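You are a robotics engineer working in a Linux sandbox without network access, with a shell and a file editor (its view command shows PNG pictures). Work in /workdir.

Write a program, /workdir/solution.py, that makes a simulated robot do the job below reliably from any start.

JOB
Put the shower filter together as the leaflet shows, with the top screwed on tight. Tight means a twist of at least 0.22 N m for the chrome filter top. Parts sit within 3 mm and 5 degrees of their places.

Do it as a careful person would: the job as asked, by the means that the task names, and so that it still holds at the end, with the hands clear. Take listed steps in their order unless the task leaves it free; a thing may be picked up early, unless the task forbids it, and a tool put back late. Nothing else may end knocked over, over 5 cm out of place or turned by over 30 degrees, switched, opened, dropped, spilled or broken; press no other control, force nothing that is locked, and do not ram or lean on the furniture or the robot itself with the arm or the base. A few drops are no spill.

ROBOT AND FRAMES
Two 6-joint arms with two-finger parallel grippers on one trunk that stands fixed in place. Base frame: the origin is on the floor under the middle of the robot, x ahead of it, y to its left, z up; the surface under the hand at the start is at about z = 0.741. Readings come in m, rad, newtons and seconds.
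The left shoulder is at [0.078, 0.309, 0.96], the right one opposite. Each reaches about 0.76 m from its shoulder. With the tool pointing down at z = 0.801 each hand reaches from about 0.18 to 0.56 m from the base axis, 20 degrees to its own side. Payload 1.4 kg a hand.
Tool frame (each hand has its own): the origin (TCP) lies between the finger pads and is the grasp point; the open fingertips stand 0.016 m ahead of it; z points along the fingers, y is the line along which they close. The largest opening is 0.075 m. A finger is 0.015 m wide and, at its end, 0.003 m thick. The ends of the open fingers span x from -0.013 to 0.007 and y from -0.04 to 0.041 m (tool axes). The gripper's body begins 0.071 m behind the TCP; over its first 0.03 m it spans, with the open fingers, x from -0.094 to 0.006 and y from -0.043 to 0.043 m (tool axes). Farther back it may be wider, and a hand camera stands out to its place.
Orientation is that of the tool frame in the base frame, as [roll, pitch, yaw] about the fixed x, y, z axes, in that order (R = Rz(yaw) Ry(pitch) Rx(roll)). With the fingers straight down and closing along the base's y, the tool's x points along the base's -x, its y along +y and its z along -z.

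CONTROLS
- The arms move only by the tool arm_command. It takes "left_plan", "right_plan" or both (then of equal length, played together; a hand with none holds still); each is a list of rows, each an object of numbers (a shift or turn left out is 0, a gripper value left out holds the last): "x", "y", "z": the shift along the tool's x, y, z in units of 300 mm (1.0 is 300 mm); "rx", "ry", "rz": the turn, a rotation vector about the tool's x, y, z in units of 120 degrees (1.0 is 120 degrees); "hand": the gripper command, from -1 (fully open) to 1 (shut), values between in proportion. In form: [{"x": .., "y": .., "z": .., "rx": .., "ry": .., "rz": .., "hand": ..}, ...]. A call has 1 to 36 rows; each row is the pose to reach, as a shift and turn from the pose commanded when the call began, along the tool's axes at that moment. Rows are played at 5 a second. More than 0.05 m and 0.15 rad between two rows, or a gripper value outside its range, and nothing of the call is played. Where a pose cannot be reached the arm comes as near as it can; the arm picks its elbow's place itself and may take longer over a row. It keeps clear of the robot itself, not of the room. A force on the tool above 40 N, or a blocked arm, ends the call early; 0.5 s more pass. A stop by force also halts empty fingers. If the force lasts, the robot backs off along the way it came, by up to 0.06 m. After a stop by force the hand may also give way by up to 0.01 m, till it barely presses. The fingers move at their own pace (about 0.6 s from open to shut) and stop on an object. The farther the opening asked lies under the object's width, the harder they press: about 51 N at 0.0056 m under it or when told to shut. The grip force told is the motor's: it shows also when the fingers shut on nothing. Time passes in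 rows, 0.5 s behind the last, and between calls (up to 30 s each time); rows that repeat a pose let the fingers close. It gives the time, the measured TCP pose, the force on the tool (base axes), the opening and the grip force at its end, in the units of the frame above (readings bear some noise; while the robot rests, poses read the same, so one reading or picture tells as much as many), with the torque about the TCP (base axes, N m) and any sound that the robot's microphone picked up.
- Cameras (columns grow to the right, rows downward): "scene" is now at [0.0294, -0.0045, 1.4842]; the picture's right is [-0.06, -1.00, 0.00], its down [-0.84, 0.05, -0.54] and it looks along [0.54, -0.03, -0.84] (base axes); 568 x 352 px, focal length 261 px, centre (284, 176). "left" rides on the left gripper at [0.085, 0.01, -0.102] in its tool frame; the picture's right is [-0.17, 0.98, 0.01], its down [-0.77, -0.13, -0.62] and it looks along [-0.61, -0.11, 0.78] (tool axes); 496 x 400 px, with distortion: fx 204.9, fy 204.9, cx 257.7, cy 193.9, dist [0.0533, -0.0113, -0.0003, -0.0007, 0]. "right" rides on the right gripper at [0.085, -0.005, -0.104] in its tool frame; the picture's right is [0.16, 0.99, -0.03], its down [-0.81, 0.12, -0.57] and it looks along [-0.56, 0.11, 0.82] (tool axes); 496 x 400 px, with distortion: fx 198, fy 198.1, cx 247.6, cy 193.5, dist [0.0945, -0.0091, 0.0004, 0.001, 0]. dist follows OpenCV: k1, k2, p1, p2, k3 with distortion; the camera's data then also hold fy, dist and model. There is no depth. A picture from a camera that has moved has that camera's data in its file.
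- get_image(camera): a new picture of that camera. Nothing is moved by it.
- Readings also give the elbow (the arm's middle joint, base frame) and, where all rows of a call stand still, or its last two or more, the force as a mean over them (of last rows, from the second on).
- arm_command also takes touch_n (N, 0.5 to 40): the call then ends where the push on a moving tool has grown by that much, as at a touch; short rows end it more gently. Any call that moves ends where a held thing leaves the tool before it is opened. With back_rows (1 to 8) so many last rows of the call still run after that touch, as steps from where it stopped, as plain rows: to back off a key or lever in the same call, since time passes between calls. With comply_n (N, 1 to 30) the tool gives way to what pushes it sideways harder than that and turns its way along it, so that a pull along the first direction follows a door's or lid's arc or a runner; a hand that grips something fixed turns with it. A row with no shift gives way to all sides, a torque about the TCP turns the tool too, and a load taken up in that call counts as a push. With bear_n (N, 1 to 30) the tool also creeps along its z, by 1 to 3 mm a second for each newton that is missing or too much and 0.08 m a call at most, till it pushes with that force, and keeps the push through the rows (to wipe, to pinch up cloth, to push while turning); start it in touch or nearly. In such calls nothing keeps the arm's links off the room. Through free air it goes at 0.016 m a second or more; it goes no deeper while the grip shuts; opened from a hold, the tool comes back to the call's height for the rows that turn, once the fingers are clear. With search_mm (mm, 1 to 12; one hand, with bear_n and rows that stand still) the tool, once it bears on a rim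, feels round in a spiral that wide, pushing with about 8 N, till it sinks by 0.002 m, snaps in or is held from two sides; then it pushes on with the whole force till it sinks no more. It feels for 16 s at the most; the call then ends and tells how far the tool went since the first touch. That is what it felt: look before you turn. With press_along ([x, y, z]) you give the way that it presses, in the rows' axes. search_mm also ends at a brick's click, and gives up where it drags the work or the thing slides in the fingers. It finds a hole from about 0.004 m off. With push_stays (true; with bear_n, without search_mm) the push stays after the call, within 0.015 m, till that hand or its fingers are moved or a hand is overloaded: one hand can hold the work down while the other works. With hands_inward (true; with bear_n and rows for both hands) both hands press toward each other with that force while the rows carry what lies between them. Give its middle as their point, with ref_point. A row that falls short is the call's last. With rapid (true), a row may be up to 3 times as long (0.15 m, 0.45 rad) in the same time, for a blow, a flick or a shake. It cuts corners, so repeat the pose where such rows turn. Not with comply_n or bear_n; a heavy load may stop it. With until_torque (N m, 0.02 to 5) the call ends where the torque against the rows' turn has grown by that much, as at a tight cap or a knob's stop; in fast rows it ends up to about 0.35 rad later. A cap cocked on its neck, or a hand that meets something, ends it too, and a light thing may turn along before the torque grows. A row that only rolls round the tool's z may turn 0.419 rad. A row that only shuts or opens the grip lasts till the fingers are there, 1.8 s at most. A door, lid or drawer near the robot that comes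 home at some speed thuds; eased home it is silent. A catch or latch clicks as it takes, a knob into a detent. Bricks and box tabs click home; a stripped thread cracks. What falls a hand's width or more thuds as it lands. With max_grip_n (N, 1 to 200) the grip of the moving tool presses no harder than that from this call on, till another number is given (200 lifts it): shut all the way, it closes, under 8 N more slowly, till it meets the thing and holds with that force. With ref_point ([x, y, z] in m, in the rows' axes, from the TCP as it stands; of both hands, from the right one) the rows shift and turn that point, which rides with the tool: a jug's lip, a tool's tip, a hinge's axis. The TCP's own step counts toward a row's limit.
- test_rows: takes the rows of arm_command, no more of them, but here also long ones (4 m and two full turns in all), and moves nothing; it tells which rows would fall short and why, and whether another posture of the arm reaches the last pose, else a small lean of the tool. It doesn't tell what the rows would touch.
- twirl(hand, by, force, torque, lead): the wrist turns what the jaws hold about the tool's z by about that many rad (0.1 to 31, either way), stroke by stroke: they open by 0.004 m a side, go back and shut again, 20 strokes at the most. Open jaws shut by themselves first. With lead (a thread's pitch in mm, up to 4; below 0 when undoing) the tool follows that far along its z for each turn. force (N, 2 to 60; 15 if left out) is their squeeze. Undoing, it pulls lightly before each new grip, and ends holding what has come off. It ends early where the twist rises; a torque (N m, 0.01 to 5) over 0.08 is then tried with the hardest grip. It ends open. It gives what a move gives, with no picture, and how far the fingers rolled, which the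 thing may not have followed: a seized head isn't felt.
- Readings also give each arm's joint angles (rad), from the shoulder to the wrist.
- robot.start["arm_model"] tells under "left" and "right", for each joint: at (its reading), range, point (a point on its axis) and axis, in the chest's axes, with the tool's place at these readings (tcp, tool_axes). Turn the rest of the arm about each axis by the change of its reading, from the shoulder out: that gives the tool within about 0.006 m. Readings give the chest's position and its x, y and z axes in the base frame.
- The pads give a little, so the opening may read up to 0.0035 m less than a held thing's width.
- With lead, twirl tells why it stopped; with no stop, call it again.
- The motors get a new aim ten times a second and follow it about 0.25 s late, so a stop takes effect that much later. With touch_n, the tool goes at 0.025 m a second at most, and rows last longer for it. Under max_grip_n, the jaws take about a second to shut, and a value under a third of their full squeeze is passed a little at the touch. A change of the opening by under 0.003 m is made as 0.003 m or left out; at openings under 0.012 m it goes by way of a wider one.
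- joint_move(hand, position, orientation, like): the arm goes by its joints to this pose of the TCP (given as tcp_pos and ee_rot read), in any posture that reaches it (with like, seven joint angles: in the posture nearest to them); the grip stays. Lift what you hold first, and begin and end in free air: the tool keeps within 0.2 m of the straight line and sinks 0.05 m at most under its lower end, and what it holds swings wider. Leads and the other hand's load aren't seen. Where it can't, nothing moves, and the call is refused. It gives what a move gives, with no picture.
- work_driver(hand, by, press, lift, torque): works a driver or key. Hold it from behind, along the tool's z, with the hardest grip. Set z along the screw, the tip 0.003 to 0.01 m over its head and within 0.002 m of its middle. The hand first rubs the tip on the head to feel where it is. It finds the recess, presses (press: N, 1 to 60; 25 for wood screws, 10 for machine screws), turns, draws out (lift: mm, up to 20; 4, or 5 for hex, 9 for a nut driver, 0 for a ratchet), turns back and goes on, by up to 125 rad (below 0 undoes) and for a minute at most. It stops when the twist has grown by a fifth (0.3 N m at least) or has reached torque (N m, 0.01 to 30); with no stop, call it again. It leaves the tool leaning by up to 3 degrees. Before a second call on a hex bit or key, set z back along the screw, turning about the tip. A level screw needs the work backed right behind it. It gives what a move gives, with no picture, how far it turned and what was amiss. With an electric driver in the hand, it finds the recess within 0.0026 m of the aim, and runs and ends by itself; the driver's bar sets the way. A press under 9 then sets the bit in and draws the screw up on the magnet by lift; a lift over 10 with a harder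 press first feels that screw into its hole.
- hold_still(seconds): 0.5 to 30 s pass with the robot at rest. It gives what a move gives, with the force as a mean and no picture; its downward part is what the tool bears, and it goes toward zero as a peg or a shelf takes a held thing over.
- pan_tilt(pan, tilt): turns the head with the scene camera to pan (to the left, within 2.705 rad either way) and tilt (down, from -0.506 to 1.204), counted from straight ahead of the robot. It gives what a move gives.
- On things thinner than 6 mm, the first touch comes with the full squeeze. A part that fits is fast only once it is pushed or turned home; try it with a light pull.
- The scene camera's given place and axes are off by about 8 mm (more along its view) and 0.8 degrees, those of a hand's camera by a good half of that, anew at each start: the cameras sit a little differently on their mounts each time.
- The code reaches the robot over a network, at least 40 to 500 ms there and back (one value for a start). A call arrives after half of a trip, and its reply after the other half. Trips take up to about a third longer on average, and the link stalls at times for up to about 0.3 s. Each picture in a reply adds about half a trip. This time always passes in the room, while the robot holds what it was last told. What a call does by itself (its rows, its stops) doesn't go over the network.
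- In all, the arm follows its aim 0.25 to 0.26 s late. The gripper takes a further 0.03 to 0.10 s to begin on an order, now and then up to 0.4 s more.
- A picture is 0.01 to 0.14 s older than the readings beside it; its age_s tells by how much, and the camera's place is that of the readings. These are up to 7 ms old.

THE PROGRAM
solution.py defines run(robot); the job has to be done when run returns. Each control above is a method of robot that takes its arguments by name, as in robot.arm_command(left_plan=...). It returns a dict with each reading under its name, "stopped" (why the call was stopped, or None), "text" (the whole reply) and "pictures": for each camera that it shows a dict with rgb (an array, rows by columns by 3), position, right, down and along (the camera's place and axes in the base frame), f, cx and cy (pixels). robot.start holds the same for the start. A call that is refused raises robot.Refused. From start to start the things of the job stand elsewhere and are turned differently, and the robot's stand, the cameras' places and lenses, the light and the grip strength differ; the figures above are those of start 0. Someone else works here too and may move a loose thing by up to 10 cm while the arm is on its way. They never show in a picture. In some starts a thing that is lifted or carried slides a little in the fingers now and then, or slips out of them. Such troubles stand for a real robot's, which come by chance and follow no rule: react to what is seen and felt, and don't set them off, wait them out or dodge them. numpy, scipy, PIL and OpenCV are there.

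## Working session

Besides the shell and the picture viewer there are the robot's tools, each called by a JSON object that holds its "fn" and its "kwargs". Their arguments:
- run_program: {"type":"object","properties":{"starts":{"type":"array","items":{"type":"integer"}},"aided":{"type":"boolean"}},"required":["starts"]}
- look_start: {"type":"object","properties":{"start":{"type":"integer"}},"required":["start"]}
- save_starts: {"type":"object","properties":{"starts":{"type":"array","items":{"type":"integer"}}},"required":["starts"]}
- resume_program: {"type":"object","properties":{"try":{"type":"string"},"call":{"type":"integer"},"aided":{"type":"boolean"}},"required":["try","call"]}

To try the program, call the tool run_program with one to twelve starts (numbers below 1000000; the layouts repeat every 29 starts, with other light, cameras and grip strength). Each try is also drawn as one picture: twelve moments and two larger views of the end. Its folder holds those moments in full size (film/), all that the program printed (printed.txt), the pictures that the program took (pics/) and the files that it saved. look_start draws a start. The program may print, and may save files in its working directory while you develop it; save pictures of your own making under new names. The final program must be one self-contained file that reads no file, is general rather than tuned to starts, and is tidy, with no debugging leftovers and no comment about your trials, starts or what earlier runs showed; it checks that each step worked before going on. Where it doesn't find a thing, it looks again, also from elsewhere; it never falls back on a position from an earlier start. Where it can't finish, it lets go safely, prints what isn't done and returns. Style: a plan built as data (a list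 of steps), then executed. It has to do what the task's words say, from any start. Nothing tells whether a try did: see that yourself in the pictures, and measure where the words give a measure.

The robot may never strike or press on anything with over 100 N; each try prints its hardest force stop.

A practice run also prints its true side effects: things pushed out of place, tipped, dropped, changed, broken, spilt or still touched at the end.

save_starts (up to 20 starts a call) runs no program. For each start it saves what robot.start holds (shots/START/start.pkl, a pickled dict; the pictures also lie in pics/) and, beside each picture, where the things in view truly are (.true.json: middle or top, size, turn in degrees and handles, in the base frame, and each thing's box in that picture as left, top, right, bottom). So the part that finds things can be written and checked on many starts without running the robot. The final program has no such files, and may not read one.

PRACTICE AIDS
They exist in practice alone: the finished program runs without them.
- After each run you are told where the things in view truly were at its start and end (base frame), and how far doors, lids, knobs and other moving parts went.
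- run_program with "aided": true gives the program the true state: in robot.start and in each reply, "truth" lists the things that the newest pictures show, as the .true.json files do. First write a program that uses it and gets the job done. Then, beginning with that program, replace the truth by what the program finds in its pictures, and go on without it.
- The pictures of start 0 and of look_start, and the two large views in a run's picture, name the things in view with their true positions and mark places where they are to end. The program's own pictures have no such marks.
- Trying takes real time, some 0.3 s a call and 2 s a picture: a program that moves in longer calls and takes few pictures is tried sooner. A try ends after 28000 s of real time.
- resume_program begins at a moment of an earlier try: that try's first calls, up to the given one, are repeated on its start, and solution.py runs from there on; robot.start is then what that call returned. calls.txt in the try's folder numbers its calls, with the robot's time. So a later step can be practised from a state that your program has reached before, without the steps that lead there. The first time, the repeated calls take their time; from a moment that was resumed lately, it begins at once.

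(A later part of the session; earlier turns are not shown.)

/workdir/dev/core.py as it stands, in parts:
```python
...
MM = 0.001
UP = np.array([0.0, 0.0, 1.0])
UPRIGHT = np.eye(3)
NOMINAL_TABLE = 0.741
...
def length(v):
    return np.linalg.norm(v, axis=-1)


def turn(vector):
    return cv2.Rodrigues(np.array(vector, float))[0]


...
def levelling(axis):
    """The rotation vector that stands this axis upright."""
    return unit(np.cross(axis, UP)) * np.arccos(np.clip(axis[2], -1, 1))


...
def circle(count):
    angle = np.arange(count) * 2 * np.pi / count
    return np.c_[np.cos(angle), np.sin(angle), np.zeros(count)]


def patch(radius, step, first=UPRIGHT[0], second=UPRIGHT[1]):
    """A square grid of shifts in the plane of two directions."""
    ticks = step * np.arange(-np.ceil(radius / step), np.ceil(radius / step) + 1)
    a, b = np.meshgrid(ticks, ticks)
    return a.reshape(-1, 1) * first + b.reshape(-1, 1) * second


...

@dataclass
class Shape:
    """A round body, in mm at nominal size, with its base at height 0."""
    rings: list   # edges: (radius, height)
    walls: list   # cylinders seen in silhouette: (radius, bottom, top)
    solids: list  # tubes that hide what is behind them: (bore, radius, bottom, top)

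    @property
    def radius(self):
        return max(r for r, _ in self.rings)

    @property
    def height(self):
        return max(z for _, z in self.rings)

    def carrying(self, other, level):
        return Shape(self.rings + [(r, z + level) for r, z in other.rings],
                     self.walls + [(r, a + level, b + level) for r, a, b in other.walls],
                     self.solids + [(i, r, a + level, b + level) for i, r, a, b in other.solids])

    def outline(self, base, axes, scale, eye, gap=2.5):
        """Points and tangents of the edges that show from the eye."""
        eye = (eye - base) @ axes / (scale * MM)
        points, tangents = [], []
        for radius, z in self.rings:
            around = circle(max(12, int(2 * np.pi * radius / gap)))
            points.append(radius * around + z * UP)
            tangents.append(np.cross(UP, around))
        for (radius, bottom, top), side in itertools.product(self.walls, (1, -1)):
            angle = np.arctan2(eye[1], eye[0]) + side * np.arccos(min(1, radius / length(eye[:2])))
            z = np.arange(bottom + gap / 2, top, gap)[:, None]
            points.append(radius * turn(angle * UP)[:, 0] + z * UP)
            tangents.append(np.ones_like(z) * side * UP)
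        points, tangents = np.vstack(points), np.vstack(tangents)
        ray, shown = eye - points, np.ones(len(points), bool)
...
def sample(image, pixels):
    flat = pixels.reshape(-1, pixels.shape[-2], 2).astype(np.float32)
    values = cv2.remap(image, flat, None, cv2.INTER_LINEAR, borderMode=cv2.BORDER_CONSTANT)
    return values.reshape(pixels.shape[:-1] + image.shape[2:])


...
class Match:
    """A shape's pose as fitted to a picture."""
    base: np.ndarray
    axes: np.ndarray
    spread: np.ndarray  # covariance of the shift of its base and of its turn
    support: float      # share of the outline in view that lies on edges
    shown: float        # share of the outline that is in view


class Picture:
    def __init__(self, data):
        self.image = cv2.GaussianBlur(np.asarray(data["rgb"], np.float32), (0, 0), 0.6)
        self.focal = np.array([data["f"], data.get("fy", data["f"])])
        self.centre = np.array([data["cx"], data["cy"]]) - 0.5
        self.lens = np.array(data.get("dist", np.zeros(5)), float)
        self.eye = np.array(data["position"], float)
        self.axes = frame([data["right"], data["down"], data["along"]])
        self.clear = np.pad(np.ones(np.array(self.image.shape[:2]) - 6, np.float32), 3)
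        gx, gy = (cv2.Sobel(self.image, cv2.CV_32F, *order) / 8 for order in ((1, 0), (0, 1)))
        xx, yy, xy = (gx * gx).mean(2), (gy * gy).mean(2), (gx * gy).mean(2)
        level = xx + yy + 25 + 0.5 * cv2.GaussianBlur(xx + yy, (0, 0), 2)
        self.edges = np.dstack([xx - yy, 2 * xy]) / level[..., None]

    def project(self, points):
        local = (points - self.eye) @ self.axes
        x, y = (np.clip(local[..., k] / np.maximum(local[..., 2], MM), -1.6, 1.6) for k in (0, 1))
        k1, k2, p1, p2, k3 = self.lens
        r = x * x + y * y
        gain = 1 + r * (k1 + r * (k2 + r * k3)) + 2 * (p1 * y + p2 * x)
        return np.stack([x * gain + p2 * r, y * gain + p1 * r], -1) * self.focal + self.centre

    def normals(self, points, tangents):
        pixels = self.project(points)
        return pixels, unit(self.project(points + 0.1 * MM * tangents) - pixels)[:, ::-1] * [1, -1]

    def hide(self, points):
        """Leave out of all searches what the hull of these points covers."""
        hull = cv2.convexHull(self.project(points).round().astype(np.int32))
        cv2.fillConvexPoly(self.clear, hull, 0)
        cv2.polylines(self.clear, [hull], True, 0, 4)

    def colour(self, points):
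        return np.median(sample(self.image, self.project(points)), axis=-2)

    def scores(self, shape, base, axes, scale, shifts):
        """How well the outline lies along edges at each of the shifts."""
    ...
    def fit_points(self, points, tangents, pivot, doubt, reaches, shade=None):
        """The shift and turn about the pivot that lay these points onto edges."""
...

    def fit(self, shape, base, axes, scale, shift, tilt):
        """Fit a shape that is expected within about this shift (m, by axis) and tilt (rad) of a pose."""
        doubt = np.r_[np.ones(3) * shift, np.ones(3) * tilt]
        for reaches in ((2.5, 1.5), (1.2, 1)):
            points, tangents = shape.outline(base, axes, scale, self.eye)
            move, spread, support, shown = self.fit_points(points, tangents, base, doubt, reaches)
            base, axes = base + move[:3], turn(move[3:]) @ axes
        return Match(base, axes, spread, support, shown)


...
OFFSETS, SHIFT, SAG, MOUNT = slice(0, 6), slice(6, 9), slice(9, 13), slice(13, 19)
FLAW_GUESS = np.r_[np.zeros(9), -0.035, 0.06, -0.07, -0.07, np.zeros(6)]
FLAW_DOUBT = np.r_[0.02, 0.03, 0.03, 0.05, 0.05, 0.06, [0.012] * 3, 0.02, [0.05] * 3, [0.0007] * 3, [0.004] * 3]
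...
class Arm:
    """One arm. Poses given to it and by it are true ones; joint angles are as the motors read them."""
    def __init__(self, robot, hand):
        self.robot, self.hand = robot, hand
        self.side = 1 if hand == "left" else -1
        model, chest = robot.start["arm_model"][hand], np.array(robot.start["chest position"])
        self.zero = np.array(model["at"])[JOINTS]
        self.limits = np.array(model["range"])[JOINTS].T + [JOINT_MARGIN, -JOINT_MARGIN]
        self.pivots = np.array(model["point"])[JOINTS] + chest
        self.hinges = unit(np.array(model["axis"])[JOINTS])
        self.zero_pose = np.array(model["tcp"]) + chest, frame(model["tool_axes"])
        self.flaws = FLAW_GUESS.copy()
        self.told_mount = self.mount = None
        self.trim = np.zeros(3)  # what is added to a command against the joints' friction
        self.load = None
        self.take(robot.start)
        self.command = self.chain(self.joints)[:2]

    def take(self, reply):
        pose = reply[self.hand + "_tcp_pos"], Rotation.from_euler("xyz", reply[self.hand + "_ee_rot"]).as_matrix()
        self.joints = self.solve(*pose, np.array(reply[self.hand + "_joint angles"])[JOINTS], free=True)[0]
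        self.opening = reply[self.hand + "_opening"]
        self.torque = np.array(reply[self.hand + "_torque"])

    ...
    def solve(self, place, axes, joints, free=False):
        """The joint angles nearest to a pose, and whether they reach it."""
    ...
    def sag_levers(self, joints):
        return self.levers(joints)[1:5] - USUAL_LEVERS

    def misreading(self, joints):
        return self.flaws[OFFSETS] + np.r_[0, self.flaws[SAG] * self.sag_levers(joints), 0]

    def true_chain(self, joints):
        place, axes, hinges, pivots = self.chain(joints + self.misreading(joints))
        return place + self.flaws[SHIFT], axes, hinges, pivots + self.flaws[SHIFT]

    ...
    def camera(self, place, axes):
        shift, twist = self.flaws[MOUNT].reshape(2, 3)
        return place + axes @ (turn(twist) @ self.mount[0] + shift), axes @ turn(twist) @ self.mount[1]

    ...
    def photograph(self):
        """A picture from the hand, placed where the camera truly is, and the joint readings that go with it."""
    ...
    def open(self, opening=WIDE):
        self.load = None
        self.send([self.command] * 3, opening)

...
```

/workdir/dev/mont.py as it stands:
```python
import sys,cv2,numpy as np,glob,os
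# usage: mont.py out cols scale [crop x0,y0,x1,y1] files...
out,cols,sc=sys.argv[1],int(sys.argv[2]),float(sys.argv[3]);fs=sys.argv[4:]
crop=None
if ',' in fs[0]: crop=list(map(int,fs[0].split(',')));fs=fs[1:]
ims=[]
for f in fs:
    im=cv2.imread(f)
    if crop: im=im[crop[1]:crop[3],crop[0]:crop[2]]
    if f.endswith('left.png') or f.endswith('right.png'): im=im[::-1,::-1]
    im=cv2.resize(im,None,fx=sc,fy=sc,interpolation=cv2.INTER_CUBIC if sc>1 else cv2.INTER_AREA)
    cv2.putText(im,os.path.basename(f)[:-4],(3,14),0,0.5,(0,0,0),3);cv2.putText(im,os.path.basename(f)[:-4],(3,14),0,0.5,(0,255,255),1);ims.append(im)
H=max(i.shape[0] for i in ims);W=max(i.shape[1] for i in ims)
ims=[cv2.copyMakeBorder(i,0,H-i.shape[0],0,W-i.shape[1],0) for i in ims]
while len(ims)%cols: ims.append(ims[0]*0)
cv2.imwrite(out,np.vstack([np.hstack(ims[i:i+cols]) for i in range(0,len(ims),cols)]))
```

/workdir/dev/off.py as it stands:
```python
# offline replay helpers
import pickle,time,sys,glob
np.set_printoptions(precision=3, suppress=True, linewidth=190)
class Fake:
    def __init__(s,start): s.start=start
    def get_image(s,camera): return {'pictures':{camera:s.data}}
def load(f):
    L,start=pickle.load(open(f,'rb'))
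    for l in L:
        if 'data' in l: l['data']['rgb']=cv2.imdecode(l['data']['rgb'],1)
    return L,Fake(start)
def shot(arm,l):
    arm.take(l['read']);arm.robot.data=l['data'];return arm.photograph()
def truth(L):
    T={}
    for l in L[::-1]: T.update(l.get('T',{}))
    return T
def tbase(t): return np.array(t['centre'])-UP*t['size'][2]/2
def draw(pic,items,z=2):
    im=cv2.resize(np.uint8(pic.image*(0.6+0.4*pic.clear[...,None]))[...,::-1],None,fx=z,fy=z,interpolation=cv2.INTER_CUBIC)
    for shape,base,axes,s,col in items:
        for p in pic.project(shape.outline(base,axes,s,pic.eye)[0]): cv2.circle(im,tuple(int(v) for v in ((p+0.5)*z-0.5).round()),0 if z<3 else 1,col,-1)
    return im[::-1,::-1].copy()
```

```bash
cd /workdir; export OMP_NUM_THREADS=1 OPENBLAS_NUM_THREADS=1
python3 - <<'E'
s=open('src/b_parts.py').read()
i=s.index('@dataclass\nclass Part')
s=s[:i]+'''@dataclass
class Part:
    shape: Shape
    width: float       # between the fingers, mm
    fingertips: float  # their height over the part's base, mm
    squeeze: float     # N
    crispness: float   # how well its outline scores when it is in plain view
    mark: tuple = ()   # a ring of one colour on it: radius, height, shares of white


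def cartridge(colour):
    shape = Shape([(22.2, 21.3), (6.3, 21.3), (22.2, 0)], [(22.2, 0, 21.3)], [(0, 22.2, 0, 21.3)])
    return Part(shape, 44.4, 7, 14, 0.68, (14, 21.3, colour))


PARTS = {  # the plainest first: what has been found is kept out of the later searches
    "washer": Part(Shape([(26, 4.8), (6.6, 4.8), (26, 0)], [], [(0, 26, 0, 4.8)]),
                   52.2, -4.5, 4, 0.68, (15, 4.8, (0.25, 0.5, 0.9))),
    "mineral": cartridge((0.95, 0.57, 0.27)),
    "carbon": cartridge((0.23, 0.23, 0.23)),
    "cotton": cartridge((1.05, 1.05, 1.05)),
    "foot": Part(Shape([(30, 28), (30, 17), (4.7, 104), (5.5, 92)], [(30, 17, 28), (5.5, 26, 103)],
                       [(27.5, 30, 17, 28), (0, 30, 17, 20), (0, 5.5, 20, 103)]), 11, 62, 40, 0.48),
    "top": Part(Shape([(9.25, 39), (14, 39), (29.2, 17), (29.5, 0)], [(29.5, 0, 17)],
                      [(0, 29.2, 0, 17), (0, 20, 17, 22), (0, 13.8, 17, 39)]),
                59, 5, 25, 0.45, (5, 39, (0.2, 0.19, 0.18))),
    "shell": Part(Shape([(26.2, 66), (25, 0)], [(26.2, 0, 66)], []), 52.5, 38, 14, 0.3),
}
CARTRIDGES = ("mineral", "cotton", "carbon")
CUP_FLOOR, CUP_RIM, ROD_TIP = 20.0, 28.0, 104.0  # mm over the foot's base
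TOP_LOOSE, TOP_HOME = 92.0, 85.5                 # the top's base at the thread's start and end


'''
open('src/b_parts.py','w').write(s)

s=open('src/c_picture.py').read()
s=s.replace('''    def colour(self, points):
        return np.median(sample(self.image, self.project(points)), axis=-2)

''','''    def likeness(self, part, base, axes, scale, shifts):
        """How well the colours suit the part at each of the shifts, from 0 to 1."""
        if part.mark:
            radius, height, colour = part.mark
            pixels = self.project(base + (radius * circle(10) + height * UP) @ axes.T * scale * MM + shifts[:, None])
            wrong = np.log((sample(self.image, pixels) / self.white + 0.05) / np.add(colour, 0.05))
            good = np.exp(-(wrong.std(-1) / 0.3) ** 4 - (wrong.mean(-1) / 0.6) ** 4)
        elif part.shape.solids:
            return np.ones(len(shifts))
        else:  # clear plastic takes a little red out of what lies behind it
            points, tangents = Shape([], part.shape.walls, []).outline(base, axes, scale, self.eye, gap=5)
            pixels, across = self.project(points + shifts[:, None]), 3 * self.normals(points, tangents)[1]
            step = np.log((sample(self.image, pixels + across) + 10) / (sample(self.image, pixels - across) + 10))
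            good = (1.3 * np.exp(-((step @ [-1, 0.6, 0.4] - 0.1) / 0.075) ** 4)).clip(0, 1)
        clear = sample(self.clear, pixels)
        return (good * clear).sum(1) / np.maximum(clear.sum(1), 0.4 * clear.shape[1])

    def merit(self, part, base, axes, scale, shifts=np.zeros((1, 3))):
        """About 1 where the part is, far less elsewhere."""
        pose = base, axes, scale, shifts
        return self.scores(part.shape, *pose) / part.crispness * self.likeness(part, *pose)

''')
s=s.replace('''        self.clear = np.pad(''','''        self.white = np.percentile(self.image, 97, axis=(0, 1))
        self.clear = np.pad(''')
s=s.replace('''    shown: float        # share of the outline that is in view
''','''    shown: float        # share of the outline that is in view
    merit: float
''')
s=s[:s.index('    def fit(self, shape')]+'''    def fit(self, part, base, axes, scale, shift, tilt):
        """Fit a part that is expected within about this shift (m) and tilt (rad) of a pose."""
        doubt = np.r_[np.ones(3) * shift, np.ones(3) * tilt]
        for reaches in ((2.5, 1.5), (1.2, 1)):
            points, tangents = part.shape.outline(base, axes, scale, self.eye)
            move, spread, support, shown = self.fit_points(points, tangents, base, doubt, reaches)
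            base, axes = base + move[:3], turn(move[3:]) @ axes
        return Match(base, axes, spread, support, shown, self.merit(part, base, axes, scale)[0])

    def search(self, part, scale, centres, radius, depth, stances=(UPRIGHT,)):
        """The best match with its base within a radius beside, and a depth over or under, one of the centres."""
        leads = []
        for centre, axes in itertools.product(centres, stances):
            ray = centre - self.eye
            shifts = patch(radius, 1.6 * length(ray) / self.focal[0])
            layers = round(depth / max(abs(ray[2]), 0.08) / 0.04)
            bases = [centre + ray * 0.04 * layer for layer in range(-layers, layers + 1)]
            merits = np.array([self.merit(part, base, axes, scale, shifts) for base in bases])
            layer, shift = np.unravel_index(merits.argmax(), merits.shape)
            leads.append((merits.max(), bases[layer] + shifts[shift], axes))
        leads.sort(key=lambda lead: -lead[0])
        return max((self.fit(part, base, axes, scale, 0.015, 0.07) for _, base, axes in leads[:4]),
                   key=lambda match: match.merit)


'''
open('src/c_picture.py','w').write(s)

s=open('src/e_arm.py').read()
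s=s.replace("""        self.told_mount = self.mount = None
""","""        self.play = np.zeros(6)  # what the latest picture shows of the joints beyond those flaws
        self.told_mount = self.mount = None
""").replace("return self.flaws[OFFSETS] + np.r_[0,","return self.flaws[OFFSETS] + self.play + np.r_[0,")
open('src/e_arm.py','w').write(s)
E
cat > src/f_world.py <<'E'
# ---------------------------------------------------------------- what is where

TILE = 0.05
TILES = np.array([(x, y, 0) for x in np.arange(0.26, 0.69, TILE) for y in np.arange(-0.5, 0.51, TILE)])
TRAY_FLOOR, TRAY_RIM = 6.2 * MM, 13.1 * MM
JOINT_PLAY = 0.003  # rad, anew in each picture
KEPT = [0, 1, 2, 3, 4]  # a round part's turn about its own axis tells nothing


@dataclass(eq=False)
class Spot:
    """Where a part stands until something moves it."""
    base: np.ndarray
    level: float  # its likely height over the table
    doubt: float  # of that height


class Sighting:
    """A match, kept in the camera's axes."""

    def __init__(self, spot, part, match, picture, scale):
        self.spot, self.trust = spot, 1.0
        ray = (match.base - picture.eye) @ picture.axes
        self.ray, self.axis = ray / scale, match.axes[:, 2] @ picture.axes
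        pixel = length(ray) / picture.focal[0]
        stretch = ray * (0.004 + 0.2 * pixel / (part.shape.radius * MM))
        both = block_diag(picture.axes, picture.axes)
        self.noise = both.T @ match.spread @ both + block_diag(
            np.outer(stretch, stretch) + (0.4 * pixel) ** 2 * UPRIGHT, 0.015 ** 2 * UPRIGHT)


class World:
    """The parts' places and size, the table's height and the arms' flaws, all fitted to the pictures so far."""

    def __init__(self, arms):
        self.arms, self.parts = arms, dict(PARTS)
        self.scale, self.table = 1.02, NOMINAL_TABLE
        self.spots, self.views = {}, []

    def size(self, nominal):
        return nominal * self.scale * MM

    def look(self, arm, wanted=()):
        """Take a picture and learn from it. Gives the names of the parts in it, and the picture.

        Wanted parts that aren't where they were are sought all over the table.
        """
        picture, sightings = arm.photograph(), {}
        if arm.load:
            self.check_load(arm, picture)
        rough = sum(view[0] is arm for view in self.views) < 3
        for name, part in self.parts.items():
            spot, match = self.spots.get(name), None
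            slack = 0.03 if rough and not sightings else 0.008
            if spot and picture.shows(spot.base):
                match = picture.search(part, self.scale, [spot.base], 1.5 * slack, slack)
                match = match if match.merit > 0.55 else None
            tiles = [tile for tile in TILES + (self.table + TRAY_FLOOR) * UP if picture.shows(tile)]
            if not match and name in wanted and tiles:
                match = picture.search(part, self.scale, tiles, TILE / 2, slack)
                match = match if match.merit > 0.75 else None
                if match and not spot:
                    spot = Spot(match.base, {"foot": 0, "washer": TRAY_RIM}.get(name, TRAY_FLOOR), 0.5 * MM)
                elif match:
                    spot = Spot(match.base, spot.level, 5 * MM)
            if match:
                self.spots[name] = spot
                picture.hide(part.shape.outline(match.base, match.axes, self.scale, picture.eye)[0])
                if not sightings:
                    self.views.append((arm, arm.joints, sightings))
                sightings[name] = Sighting(spot, part, match, picture, self.scale)
                if rough:
                    self.adjust(picture)
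        if sightings:
            self.adjust(picture)
        return set(sightings), picture

    def equations(self, arm, joints, sightings, columns):
        """For one picture: what its sightings miss by, how that changes with the unknowns, and their noise."""
        place, axes, hinges, pivots = arm.true_chain(joints)
        eye, facing = arm.camera(place, axes)
        both, levers = block_diag(facing, facing)[KEPT], arm.sag_levers(joints)[:, None]
        misses, slopes, noises = [], np.zeros((len(sightings), 5, columns[None].stop)), []
        for slope, sighting in zip(slopes, sightings.values()):
            ray = facing @ sighting.ray
            base = eye + self.scale * ray
            by_joint = np.c_[np.cross(hinges, base - pivots), hinges]
            by_mount = np.block([[axes.T, 0 * axes], [np.cross(axes.T, base - place), axes.T]])
            slope[:, columns[arm]] = np.vstack([by_joint, np.eye(3, 6), levers * by_joint[1:5], by_mount]).T[KEPT]
            slope[:3, columns[sighting.spot]] = -UPRIGHT
            slope[:3, columns[None].start] = ray
            misses.append(np.r_[sighting.spot.base - base, levelling(facing @ sighting.axis)][KEPT])
            noises.append(both @ sighting.noise @ both.T / sighting.trust)
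        return np.concatenate(misses), np.vstack(slopes), noises

    def adjust(self, picture):
        """Refit everything by robust least squares, and put the latest picture's camera in its place."""
        spots = list(dict.fromkeys(s.spot for _, _, sightings in self.views for s in sightings.values()))
        ends = np.cumsum([0] + [len(FLAW_GUESS)] * len(self.arms) + [3] * len(spots) + [2])
        columns = {key: slice(a, b) for key, a, b in zip([*self.arms, *spots, None], ends, ends[1:])}
        unknown = np.eye(ends[-1])
        for arm in self.arms:
            arm.play = np.zeros(6)
        for _ in range(3):
            priors = [(unknown[-2], 1.02 - self.scale, 0.05), (unknown[-1], NOMINAL_TABLE - self.table, 0.006)]
            for arm in self.arms:
                priors += zip(unknown[columns[arm]], FLAW_GUESS - arm.flaws, FLAW_DOUBT)
            for spot in spots:
                miss = self.table + spot.level - spot.base[2]
                priors.append((unknown[columns[spot]][2] - unknown[-1], miss, spot.doubt))
            slope, miss, doubt = map(np.array, zip(*priors))
            normal, pull, pictures = slope.T / doubt ** 2 @ slope, slope.T / doubt ** 2 @ miss, []
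            for arm, joints, sightings in self.views:
                miss, slope, noises = self.equations(arm, joints, sightings, columns)
                by_play = slope[:, columns[arm]][:, OFFSETS] * JOINT_PLAY
                weight = np.linalg.inv(block_diag(*noises) + by_play @ by_play.T)
                normal, pull = normal + slope.T @ weight @ slope, pull + slope.T @ weight @ miss
                pictures.append((sightings, miss, slope, noises, weight))
            change = np.linalg.solve(normal, pull)
            for sightings, miss, slope, noises, weight in pictures:
                strain = weight @ (miss - slope @ change)
                for sighting, noise, own in zip(sightings.values(), noises, strain.reshape(-1, 5)):
                    sighting.trust = 1 / (1 + (own @ noise @ own / sighting.trust / 15) ** 2)
            for each in self.arms:
                each.flaws = each.flaws + change[columns[each]]
            for spot in spots:
                spot.base = spot.base + change[columns[spot]]
            self.scale, self.table = self.scale + change[-2], self.table + change[-1]
        arm.play = JOINT_PLAY * by_play.T @ strain
        picture.eye, picture.axes = arm.camera(*arm.pose())


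E
python3 - <<'E'
s=open('/workdir/src/c_picture.py').read()
s=s.replace('''    def normals(self''','''    def shows(self, point):
        return length(point - self.eye) < 0.55 and (abs(self.project(point) - self.centre) < self.centre + 15).all()

    def normals(self''')
open('/workdir/src/c_picture.py','w').write(s)
E
cat src/[a-f]_*.py > dev/core.py
cat > dev/tw.py <<'E'
exec(open('dev/core.py').read());exec(open('dev/off.py').read())
for s in map(int,sys.argv[2:]):
    L,rb=load(f'runs/{sys.argv[1]}_start{s}/log.pkl');T=truth(L);A={h:Arm(rb,h) for h in('left','right')};W=World(list(A.values()));t=time.time();o=[]
    for i,l in enumerate(L[1:]):
        a=A[l['cam']];a.take(l['read']);rb.data=l['data']
        seen,p=W.look(a,CARTRIDGES+('foot',) if a.side>0 else ('washer','foot','top','shell'));o.append(''.join(n[0] if n!='carbon' else 'k' for n in PARTS if n in seen))
    E=np.array([W.spots[k].base-np.r_[T[k]['centre'][:2],T[k]['foot_top_z'][0]] for k in W.spots]);P=np.array([T[k]['centre'] for k in W.spots]);P-=P.mean(0);m=E.mean(0);E-=m
    c=np.cross(UP,P);yaw=(c*E).sum()/(c*c).sum();E-=yaw*c
    print(s,' '.join(o),'n',len(W.spots),'scale %.3f true %.3f'%(W.scale,T['foot']['size'][2]/0.104),'shift',(m*1000).round(0),'yaw %.3f'%yaw,'res',abs(E*1000).max(0).round(1),'low trust',sum(x.trust<0.5 for v in W.views for x in v[2].values()),'t %.0f'%(time.time()-t),flush=True)
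E
python3 dev/tw.py 021 0 1 2 3 4 5 > /tmp/a & python3 dev/tw.py 021 6 7 8 9 10 11 > /tmp/b; wait; cat /tmp/a /tmp/b
```

```text
0 mkcf mkc mkcf wmkcfs wmkfs mkf n 6 scale 0.965 true 0.981 shift [ 0. -2.  3.] yaw 0.015 res [1.  2.  0.3] low trust 0 t 10
1 mkcf mkcf kcf wfs ws mcfs n 6 scale 1.062 true 1.048 shift [-7. -4.  5.] yaw 0.002 res [3.  4.8 0.3] low trust 1 t 12
2 mkcf mkc mkcf wf w mkcf n 5 scale 0.964 true 0.962 shift [ 4. -2.  3.] yaw -0.013 res [2.1 6.  0.8] low trust 1 t 12
3 kcf kc f wfts wts wft n 6 scale 1.028 true 1.029 shift [-6.  2. -3.] yaw 0.031 res [5.1 3.4 0.1] low trust 1 t 15
4 kf kf f wfts wts wfts n 5 scale 0.988 true 0.981 shift [ 4.  2. -3.] yaw 0.012 res [1.4 6.9 0.8] low trust 1 t 14
5 mkcf mkc mkcf wmcfts wfts mkcf n 7 scale 1.060 true 1.067 shift [ 7. -2. -3.] yaw 0.001 res [1.  2.9 0.8] low trust 0 t 11
6 mkcf mkc kcf wfts wts mkcfs n 7 scale 0.977 true 0.990 shift [8. 2. 7.] yaw 0.007 res [0.9 1.2 0.5] low trust 0 t 12
7 mkcf mkcf mf wmcfts wts wcf n 7 scale 1.082 true 1.077 shift [ 1.  1. -1.] yaw 0.016 res [6.2 3.2 0.6] low trust 1 t 10
8 kcf kc kcf wcft wcft kcf n 5 scale 1.014 true 1.029 shift [-10.   2.   6.] yaw 0.003 res [0.8 1.9 0.6] low trust 0 t 12
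9 mkcf mkcf f wfts wts wkfts n 7 scale 0.969 true 0.971 shift [-8.  9. -4.] yaw 0.014 res [1.8 5.4 0.3] low trust 1 t 12
10 mkcf mkc mkf wmcfts wts mcf n 7 scale 0.957 true 0.952 shift [-5. -0.  5.] yaw 0.001 res [2.1 4.3 0.1] low trust 0 t 10
11 mkcf mkc mkcf wmkcfts wcfts kcf n 7 scale 1.020 true 1.029 shift [-6. -2. -2.] yaw 0.008 res [2.7 2.1 0.8] low trust 0 t 11
```

```bash
cd /workdir; export OMP_NUM_THREADS=1 OPENBLAS_NUM_THREADS=1
cat > dev/ts4.py <<'E'
exec(open('dev/core.py').read());exec(open('dev/off.py').read())
R=pickle.load(open('dev/cand.pkl','rb'))
for s in (3,4,8,1):
    L,rb=load(f'runs/021_start{s}/log.pkl');T=truth(L);A={h:Arm(rb,h) for h in('left','right')}
    for i,l in enumerate(L[1:4]):
        p=shot(A[l['cam']],l)
        for r in R:
            if (r['s'],r['i'],r['name'])==(s,i,'mineral') and r['sc2']>0.55:
                m=r['m'];c=np.median(sample(p.image,p.project(m['base']+(14*circle(16)+21.3*UP)@m['axes'].T*1.02*MM)),0)
                print(s,i,c.round(),p.white.round(),m['base'],[round(float(p.likeness(PARTS[n],m['base'],m['axes'],1.02,np.zeros((1,3)))[0]),2) for n in CARTRIDGES],round(r['sc2'],2))
E
python3 dev/ts4.py; python3 dev/mont.py view/a.png 3 0.7 $(for s in 3 4 8; do ls runs/021_start$s/pics/*_left.png | grep -v 000_; done)
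```

```text
3 0 [50. 49. 51.] [249. 246. 243.] [0.561 0.225 0.764] [0.0, 0.0, 1.0] 0.73
3 0 [218. 215. 215.] [249. 246. 243.] [0.536 0.293 0.764] [0.0, 0.99, 0.0] 0.64
3 1 [52. 51. 53.] [246. 243. 242.] [0.56  0.233 0.764] [0.0, 0.0, 1.0] 0.72
3 1 [215. 212. 212.] [246. 243. 242.] [0.534 0.302 0.763] [0.0, 0.99, 0.0] 0.61
4 0 [ 49.  99. 190.] [228. 240. 231.] [ 0.421 -0.009  0.772] [0.0, 0.0, 0.0] 0.6
4 0 [43. 45. 46.] [228. 240. 231.] [0.505 0.355 0.735] [0.0, 0.0, 1.0] 0.62
4 1 [40. 41. 43.] [234. 246. 236.] [0.5   0.357 0.741] [0.0, 0.0, 0.96] 0.7
4 2 [ 44.  87. 178.] [235. 247. 238.] [ 0.426 -0.014  0.769] [0.0, 0.0, 0.0] 0.62
8 0 [201. 132.  28.] [212. 214. 210.] [0.534 0.19  0.741] [0.48, 0.0, 0.0] 0.74
8 0 [53. 52. 54.] [212. 214. 210.] [0.625 0.212 0.738] [0.0, 0.0, 1.0] 0.67
8 0 [229. 239. 231.] [212. 214. 210.] [0.566 0.091 0.748] [0.0, 1.0, 0.0] 0.64
8 1 [200. 128.  26.] [214. 217. 213.] [0.54  0.194 0.745] [0.42, 0.0, 0.0] 0.75
8 1 [46. 45. 44.] [214. 217. 213.] [0.63  0.215 0.744] [0.0, 0.0, 1.0] 0.68
8 1 [237. 249. 244.] [214. 217. 213.] [0.57  0.096 0.753] [0.0, 1.0, 0.0] 0.64
8 2 [55. 54. 54.] [203. 207. 214.] [0.61  0.21  0.733] [0.0, 0.0, 1.0] 0.73
8 2 [217. 227. 218.] [203. 207. 214.] [0.554 0.09  0.742] [0.0, 1.0, 0.0] 0.67
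1 0 [38. 36. 37.] [211. 208. 201.] [0.546 0.185 0.753] [0.0, 0.0, 0.99] 0.74
1 0 [194. 120.  49.] [211. 208. 201.] [0.455 0.206 0.752] [1.0, 0.0, 0.0] 0.73
1 0 [232. 229. 222.] [211. 208. 201.] [0.478 0.151 0.755] [0.0, 1.0, 0.0] 0.67
1 0 [ 35.  85. 156.] [211. 208. 201.] [ 0.426 -0.119  0.791] [0.0, 0.0, 0.0] 0.57
1 1 [44. 42. 44.] [225. 222. 213.] [0.547 0.193 0.753] [0.0, 0.0, 1.0] 0.75
1 1 [186. 104.  39.] [225. 222. 213.] [0.456 0.213 0.751] [0.97, 0.0, 0.0] 0.73
1 1 [254. 253. 247.] [225. 222. 213.] [0.481 0.159 0.753] [0.0, 1.0, 0.0] 0.65
1 2 [53. 51. 55.] [230. 226. 219.] [0.541 0.182 0.748] [0.0, 0.0, 1.0] 0.75
1 2 [ 36.  86. 160.] [230. 226. 219.] [ 0.431 -0.128  0.783] [0.0, 0.0, 0.0] 0.59
1 2 [240. 236. 228.] [230. 226. 219.] [0.477 0.15  0.745] [0.0, 1.0, 0.0] 0.7
```

View /workdir/view/a.png

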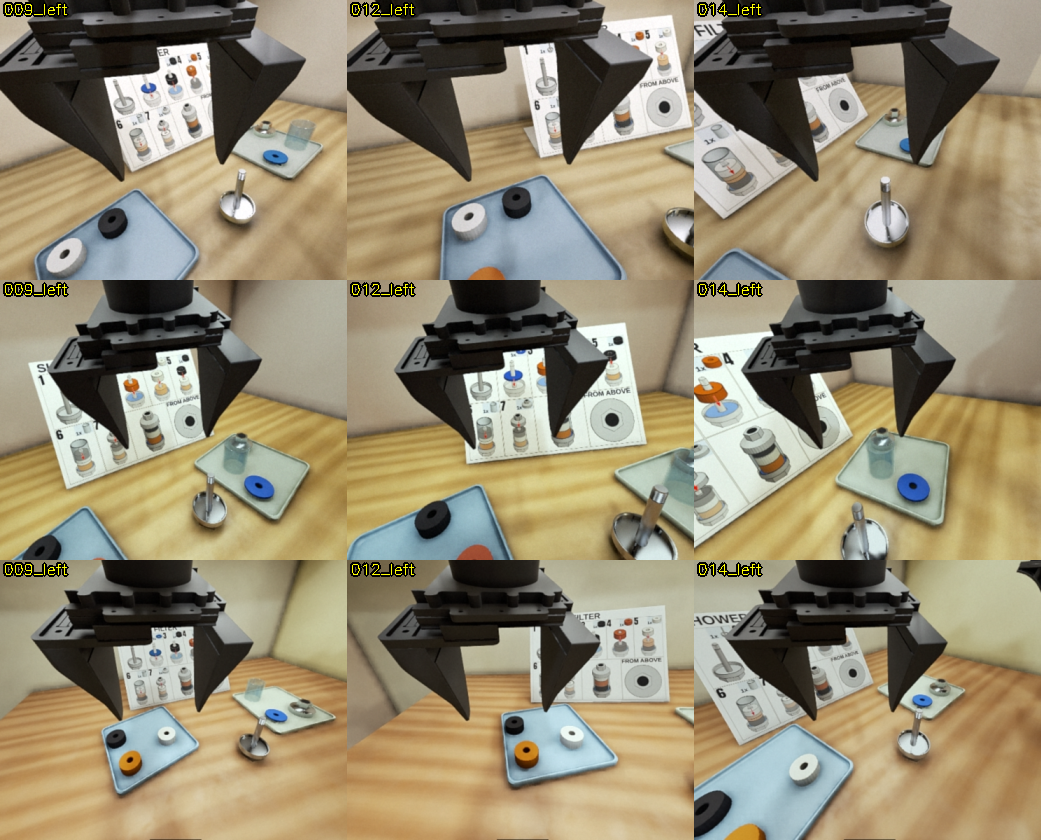

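```bash
cd /workdir; export OMP_NUM_THREADS=1 OPENBLAS_NUM_THREADS=1
python3 - <<'E'
s=open('/workdir/src/c_picture.py').read()
s=s.replace("self.white + 0.05) / np.add(colour, 0.05)","self.white + 0.25) / np.add(colour, 0.25)").replace("(wrong.std(-1) / 0.3) ** 4 - (wrong.mean(-1) / 0.6) ** 4","(wrong.std(-1) / 0.26) ** 6 - (wrong.mean(-1) / 0.45) ** 6")
open('/workdir/src/c_picture.py','w').write(s)
E
cat src/[a-f]_*.py > dev/core.py
cat >> dev/tw.py <<'E'
    spots=list(dict.fromkeys(s.spot for _,_,x in W.views for s in x.values()));ends=np.cumsum([0,19,19]+[3]*len(spots)+[2]);columns={key: slice(a, b) for key, a, b in zip([*W.arms, *spots, None], ends, ends[1:])}
    for a in W.arms: a.play*=0
    for i,v in enumerate(W.views):
        miss,_,nz=W.equations(*v,columns)
        for (k,x),mm in zip(v[2].items(),miss.reshape(-1,5)):
            if x.trust<0.7 or s==6: print('    view',i,k,'trust %.2f'%x.trust,(mm*1000).round(1),'range %.2f'%length(x.ray),len(spots))
E
python3 dev/tw.py 021 1 2 3 4 > /tmp/a & python3 dev/tw.py 021 6 7 9 > /tmp/b; wait; cat /tmp/a /tmp/b
```

```text
1 mkcf mkcf kcf wfs ws mcfs n 6 scale 1.062 true 1.048 shift [-7. -4.  5.] yaw 0.002 res [3.  4.8 0.3] low trust 1 t 12
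    view 3 foot trust 0.01 [  4.6  -8.2   9.3  58.8 -43.1] range 0.42 7
2 mkcf mkc mkcf wf w mkcf n 5 scale 0.976 true 0.962 shift [ 5. -2.  2.] yaw -0.014 res [4.6 2.3 0.9] low trust 2 t 13
    view 3 foot trust 0.18 [  1.    1.2  15.6  17.2 -58.2] range 0.39 5
    view 5 foot trust 0.47 [ -3.8 -11.3  11.5  14.6  -6. ] range 0.32 5
3 kcf kc f wfts wts wft n 6 scale 1.028 true 1.029 shift [-6.  2. -3.] yaw 0.031 res [5.1 3.4 0.1] low trust 1 t 14
    view 3 foot trust 0.42 [ 3.1  3.5  3.   8.1 -0.9] range 0.38 6
4 kf kf f wfts wts wfts n 5 scale 0.988 true 0.981 shift [ 4.  2. -3.] yaw 0.012 res [1.4 6.9 0.8] low trust 1 t 13
    view 3 foot trust 0.04 [ 10.3  24.6 -20.9 -42.6  31.5] range 0.40 5
6 mkcf mkc kcf wfts wts mkcfs n 7 scale 0.977 true 0.990 shift [8. 2. 7.] yaw 0.007 res [0.9 1.2 0.5] low trust 0 t 12
    view 0 mineral trust 1.00 [ 0.6 -0.2  0.5  0.9 10.7] range 0.34 7
    view 0 carbon trust 1.00 [ 0.4  0.2  0.7 10.6  7.4] range 0.35 7
    view 0 cotton trust 1.00 [  2.5  -0.4  -1.7 -11.4  11.1] range 0.39 7
    view 0 foot trust 0.96 [  2.4  -2.7  -2.2 -12.9 -26.6] range 0.39 7
    view 1 mineral trust 1.00 [-0.3 -0.5 -0.2  6.2  2.6] range 0.27 7
    view 1 carbon trust 1.00 [ 0.  -1.2 -1.1 -5.6 -9.3] range 0.29 7
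    view 1 cotton trust 1.00 [ 1.  -1.3 -1.4  0.6  8.7] range 0.32 7
    view 2 carbon trust 1.00 [ 1.4  0.5 -3.7  7.4 -0.6] range 0.27 7
    view 2 cotton trust 1.00 [ 1.2  1.3 -2.4  5.3  5.8] range 0.32 7
    view 2 foot trust 0.99 [-0.8  2.5  2.9  9.8 -9. ] range 0.31 7
    view 3 washer trust 0.99 [  3.1  -0.8  -4.9 -14.1 -24.3] range 0.33 7
    view 3 foot trust 0.98 [  0.2  -0.4   0.6  15.8 -14.3] range 0.38 7
    view 3 top trust 1.00 [-0.2 -0.5  0.4 15.3 11.6] range 0.36 7
    view 3 shell trust 0.93 [ -4.1  -2.9   6.1 -27.2 -15. ] range 0.40 7
    view 4 washer trust 0.99 [  1.5   2.   -2.4   8.4 -24.6] range 0.26 7
    view 4 top trust 1.00 [ 0.4  1.6  0.1 14.   6.4] range 0.28 7
    view 4 shell trust 0.96 [ 0.8  2.4  0.2 32.8  5.5] range 0.32 7
    view 5 mineral trust 1.00 [ -0.7  -3.6   0.7 -12.5  11.4] range 0.42 7
    view 5 carbon trust 1.00 [ -0.7  -3.    1.  -19.4   9.9] range 0.36 7
    view 5 cotton trust 0.99 [  1.4   1.3  -4.1 -32.1  19.7] range 0.43 7
    view 5 foot trust 0.94 [ -0.4  -2.    2.6  20.9 -18. ] range 0.30 7
    view 5 shell trust 0.80 [-9.1  1.1 11.5 -8.8  8.2] range 0.34 7
7 mkcf mkcf mf wmcfts wts wcf n 7 scale 1.082 true 1.077 shift [ 1.  1. -1.] yaw 0.016 res [6.2 3.2 0.6] low trust 1 t 10
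    view 3 top trust 0.42 [  7.6   0.   -7.2  29.5 -77.4] range 0.32 7
9 mkcf mkcf f wfts wts wkfts n 7 scale 0.969 true 0.971 shift [-8.  9. -4.] yaw 0.014 res [1.8 5.4 0.3] low trust 1 t 12
    view 3 foot trust 0.03 [ 19.1  31.1 -21.2 -20.2  17.8] range 0.46 7
```

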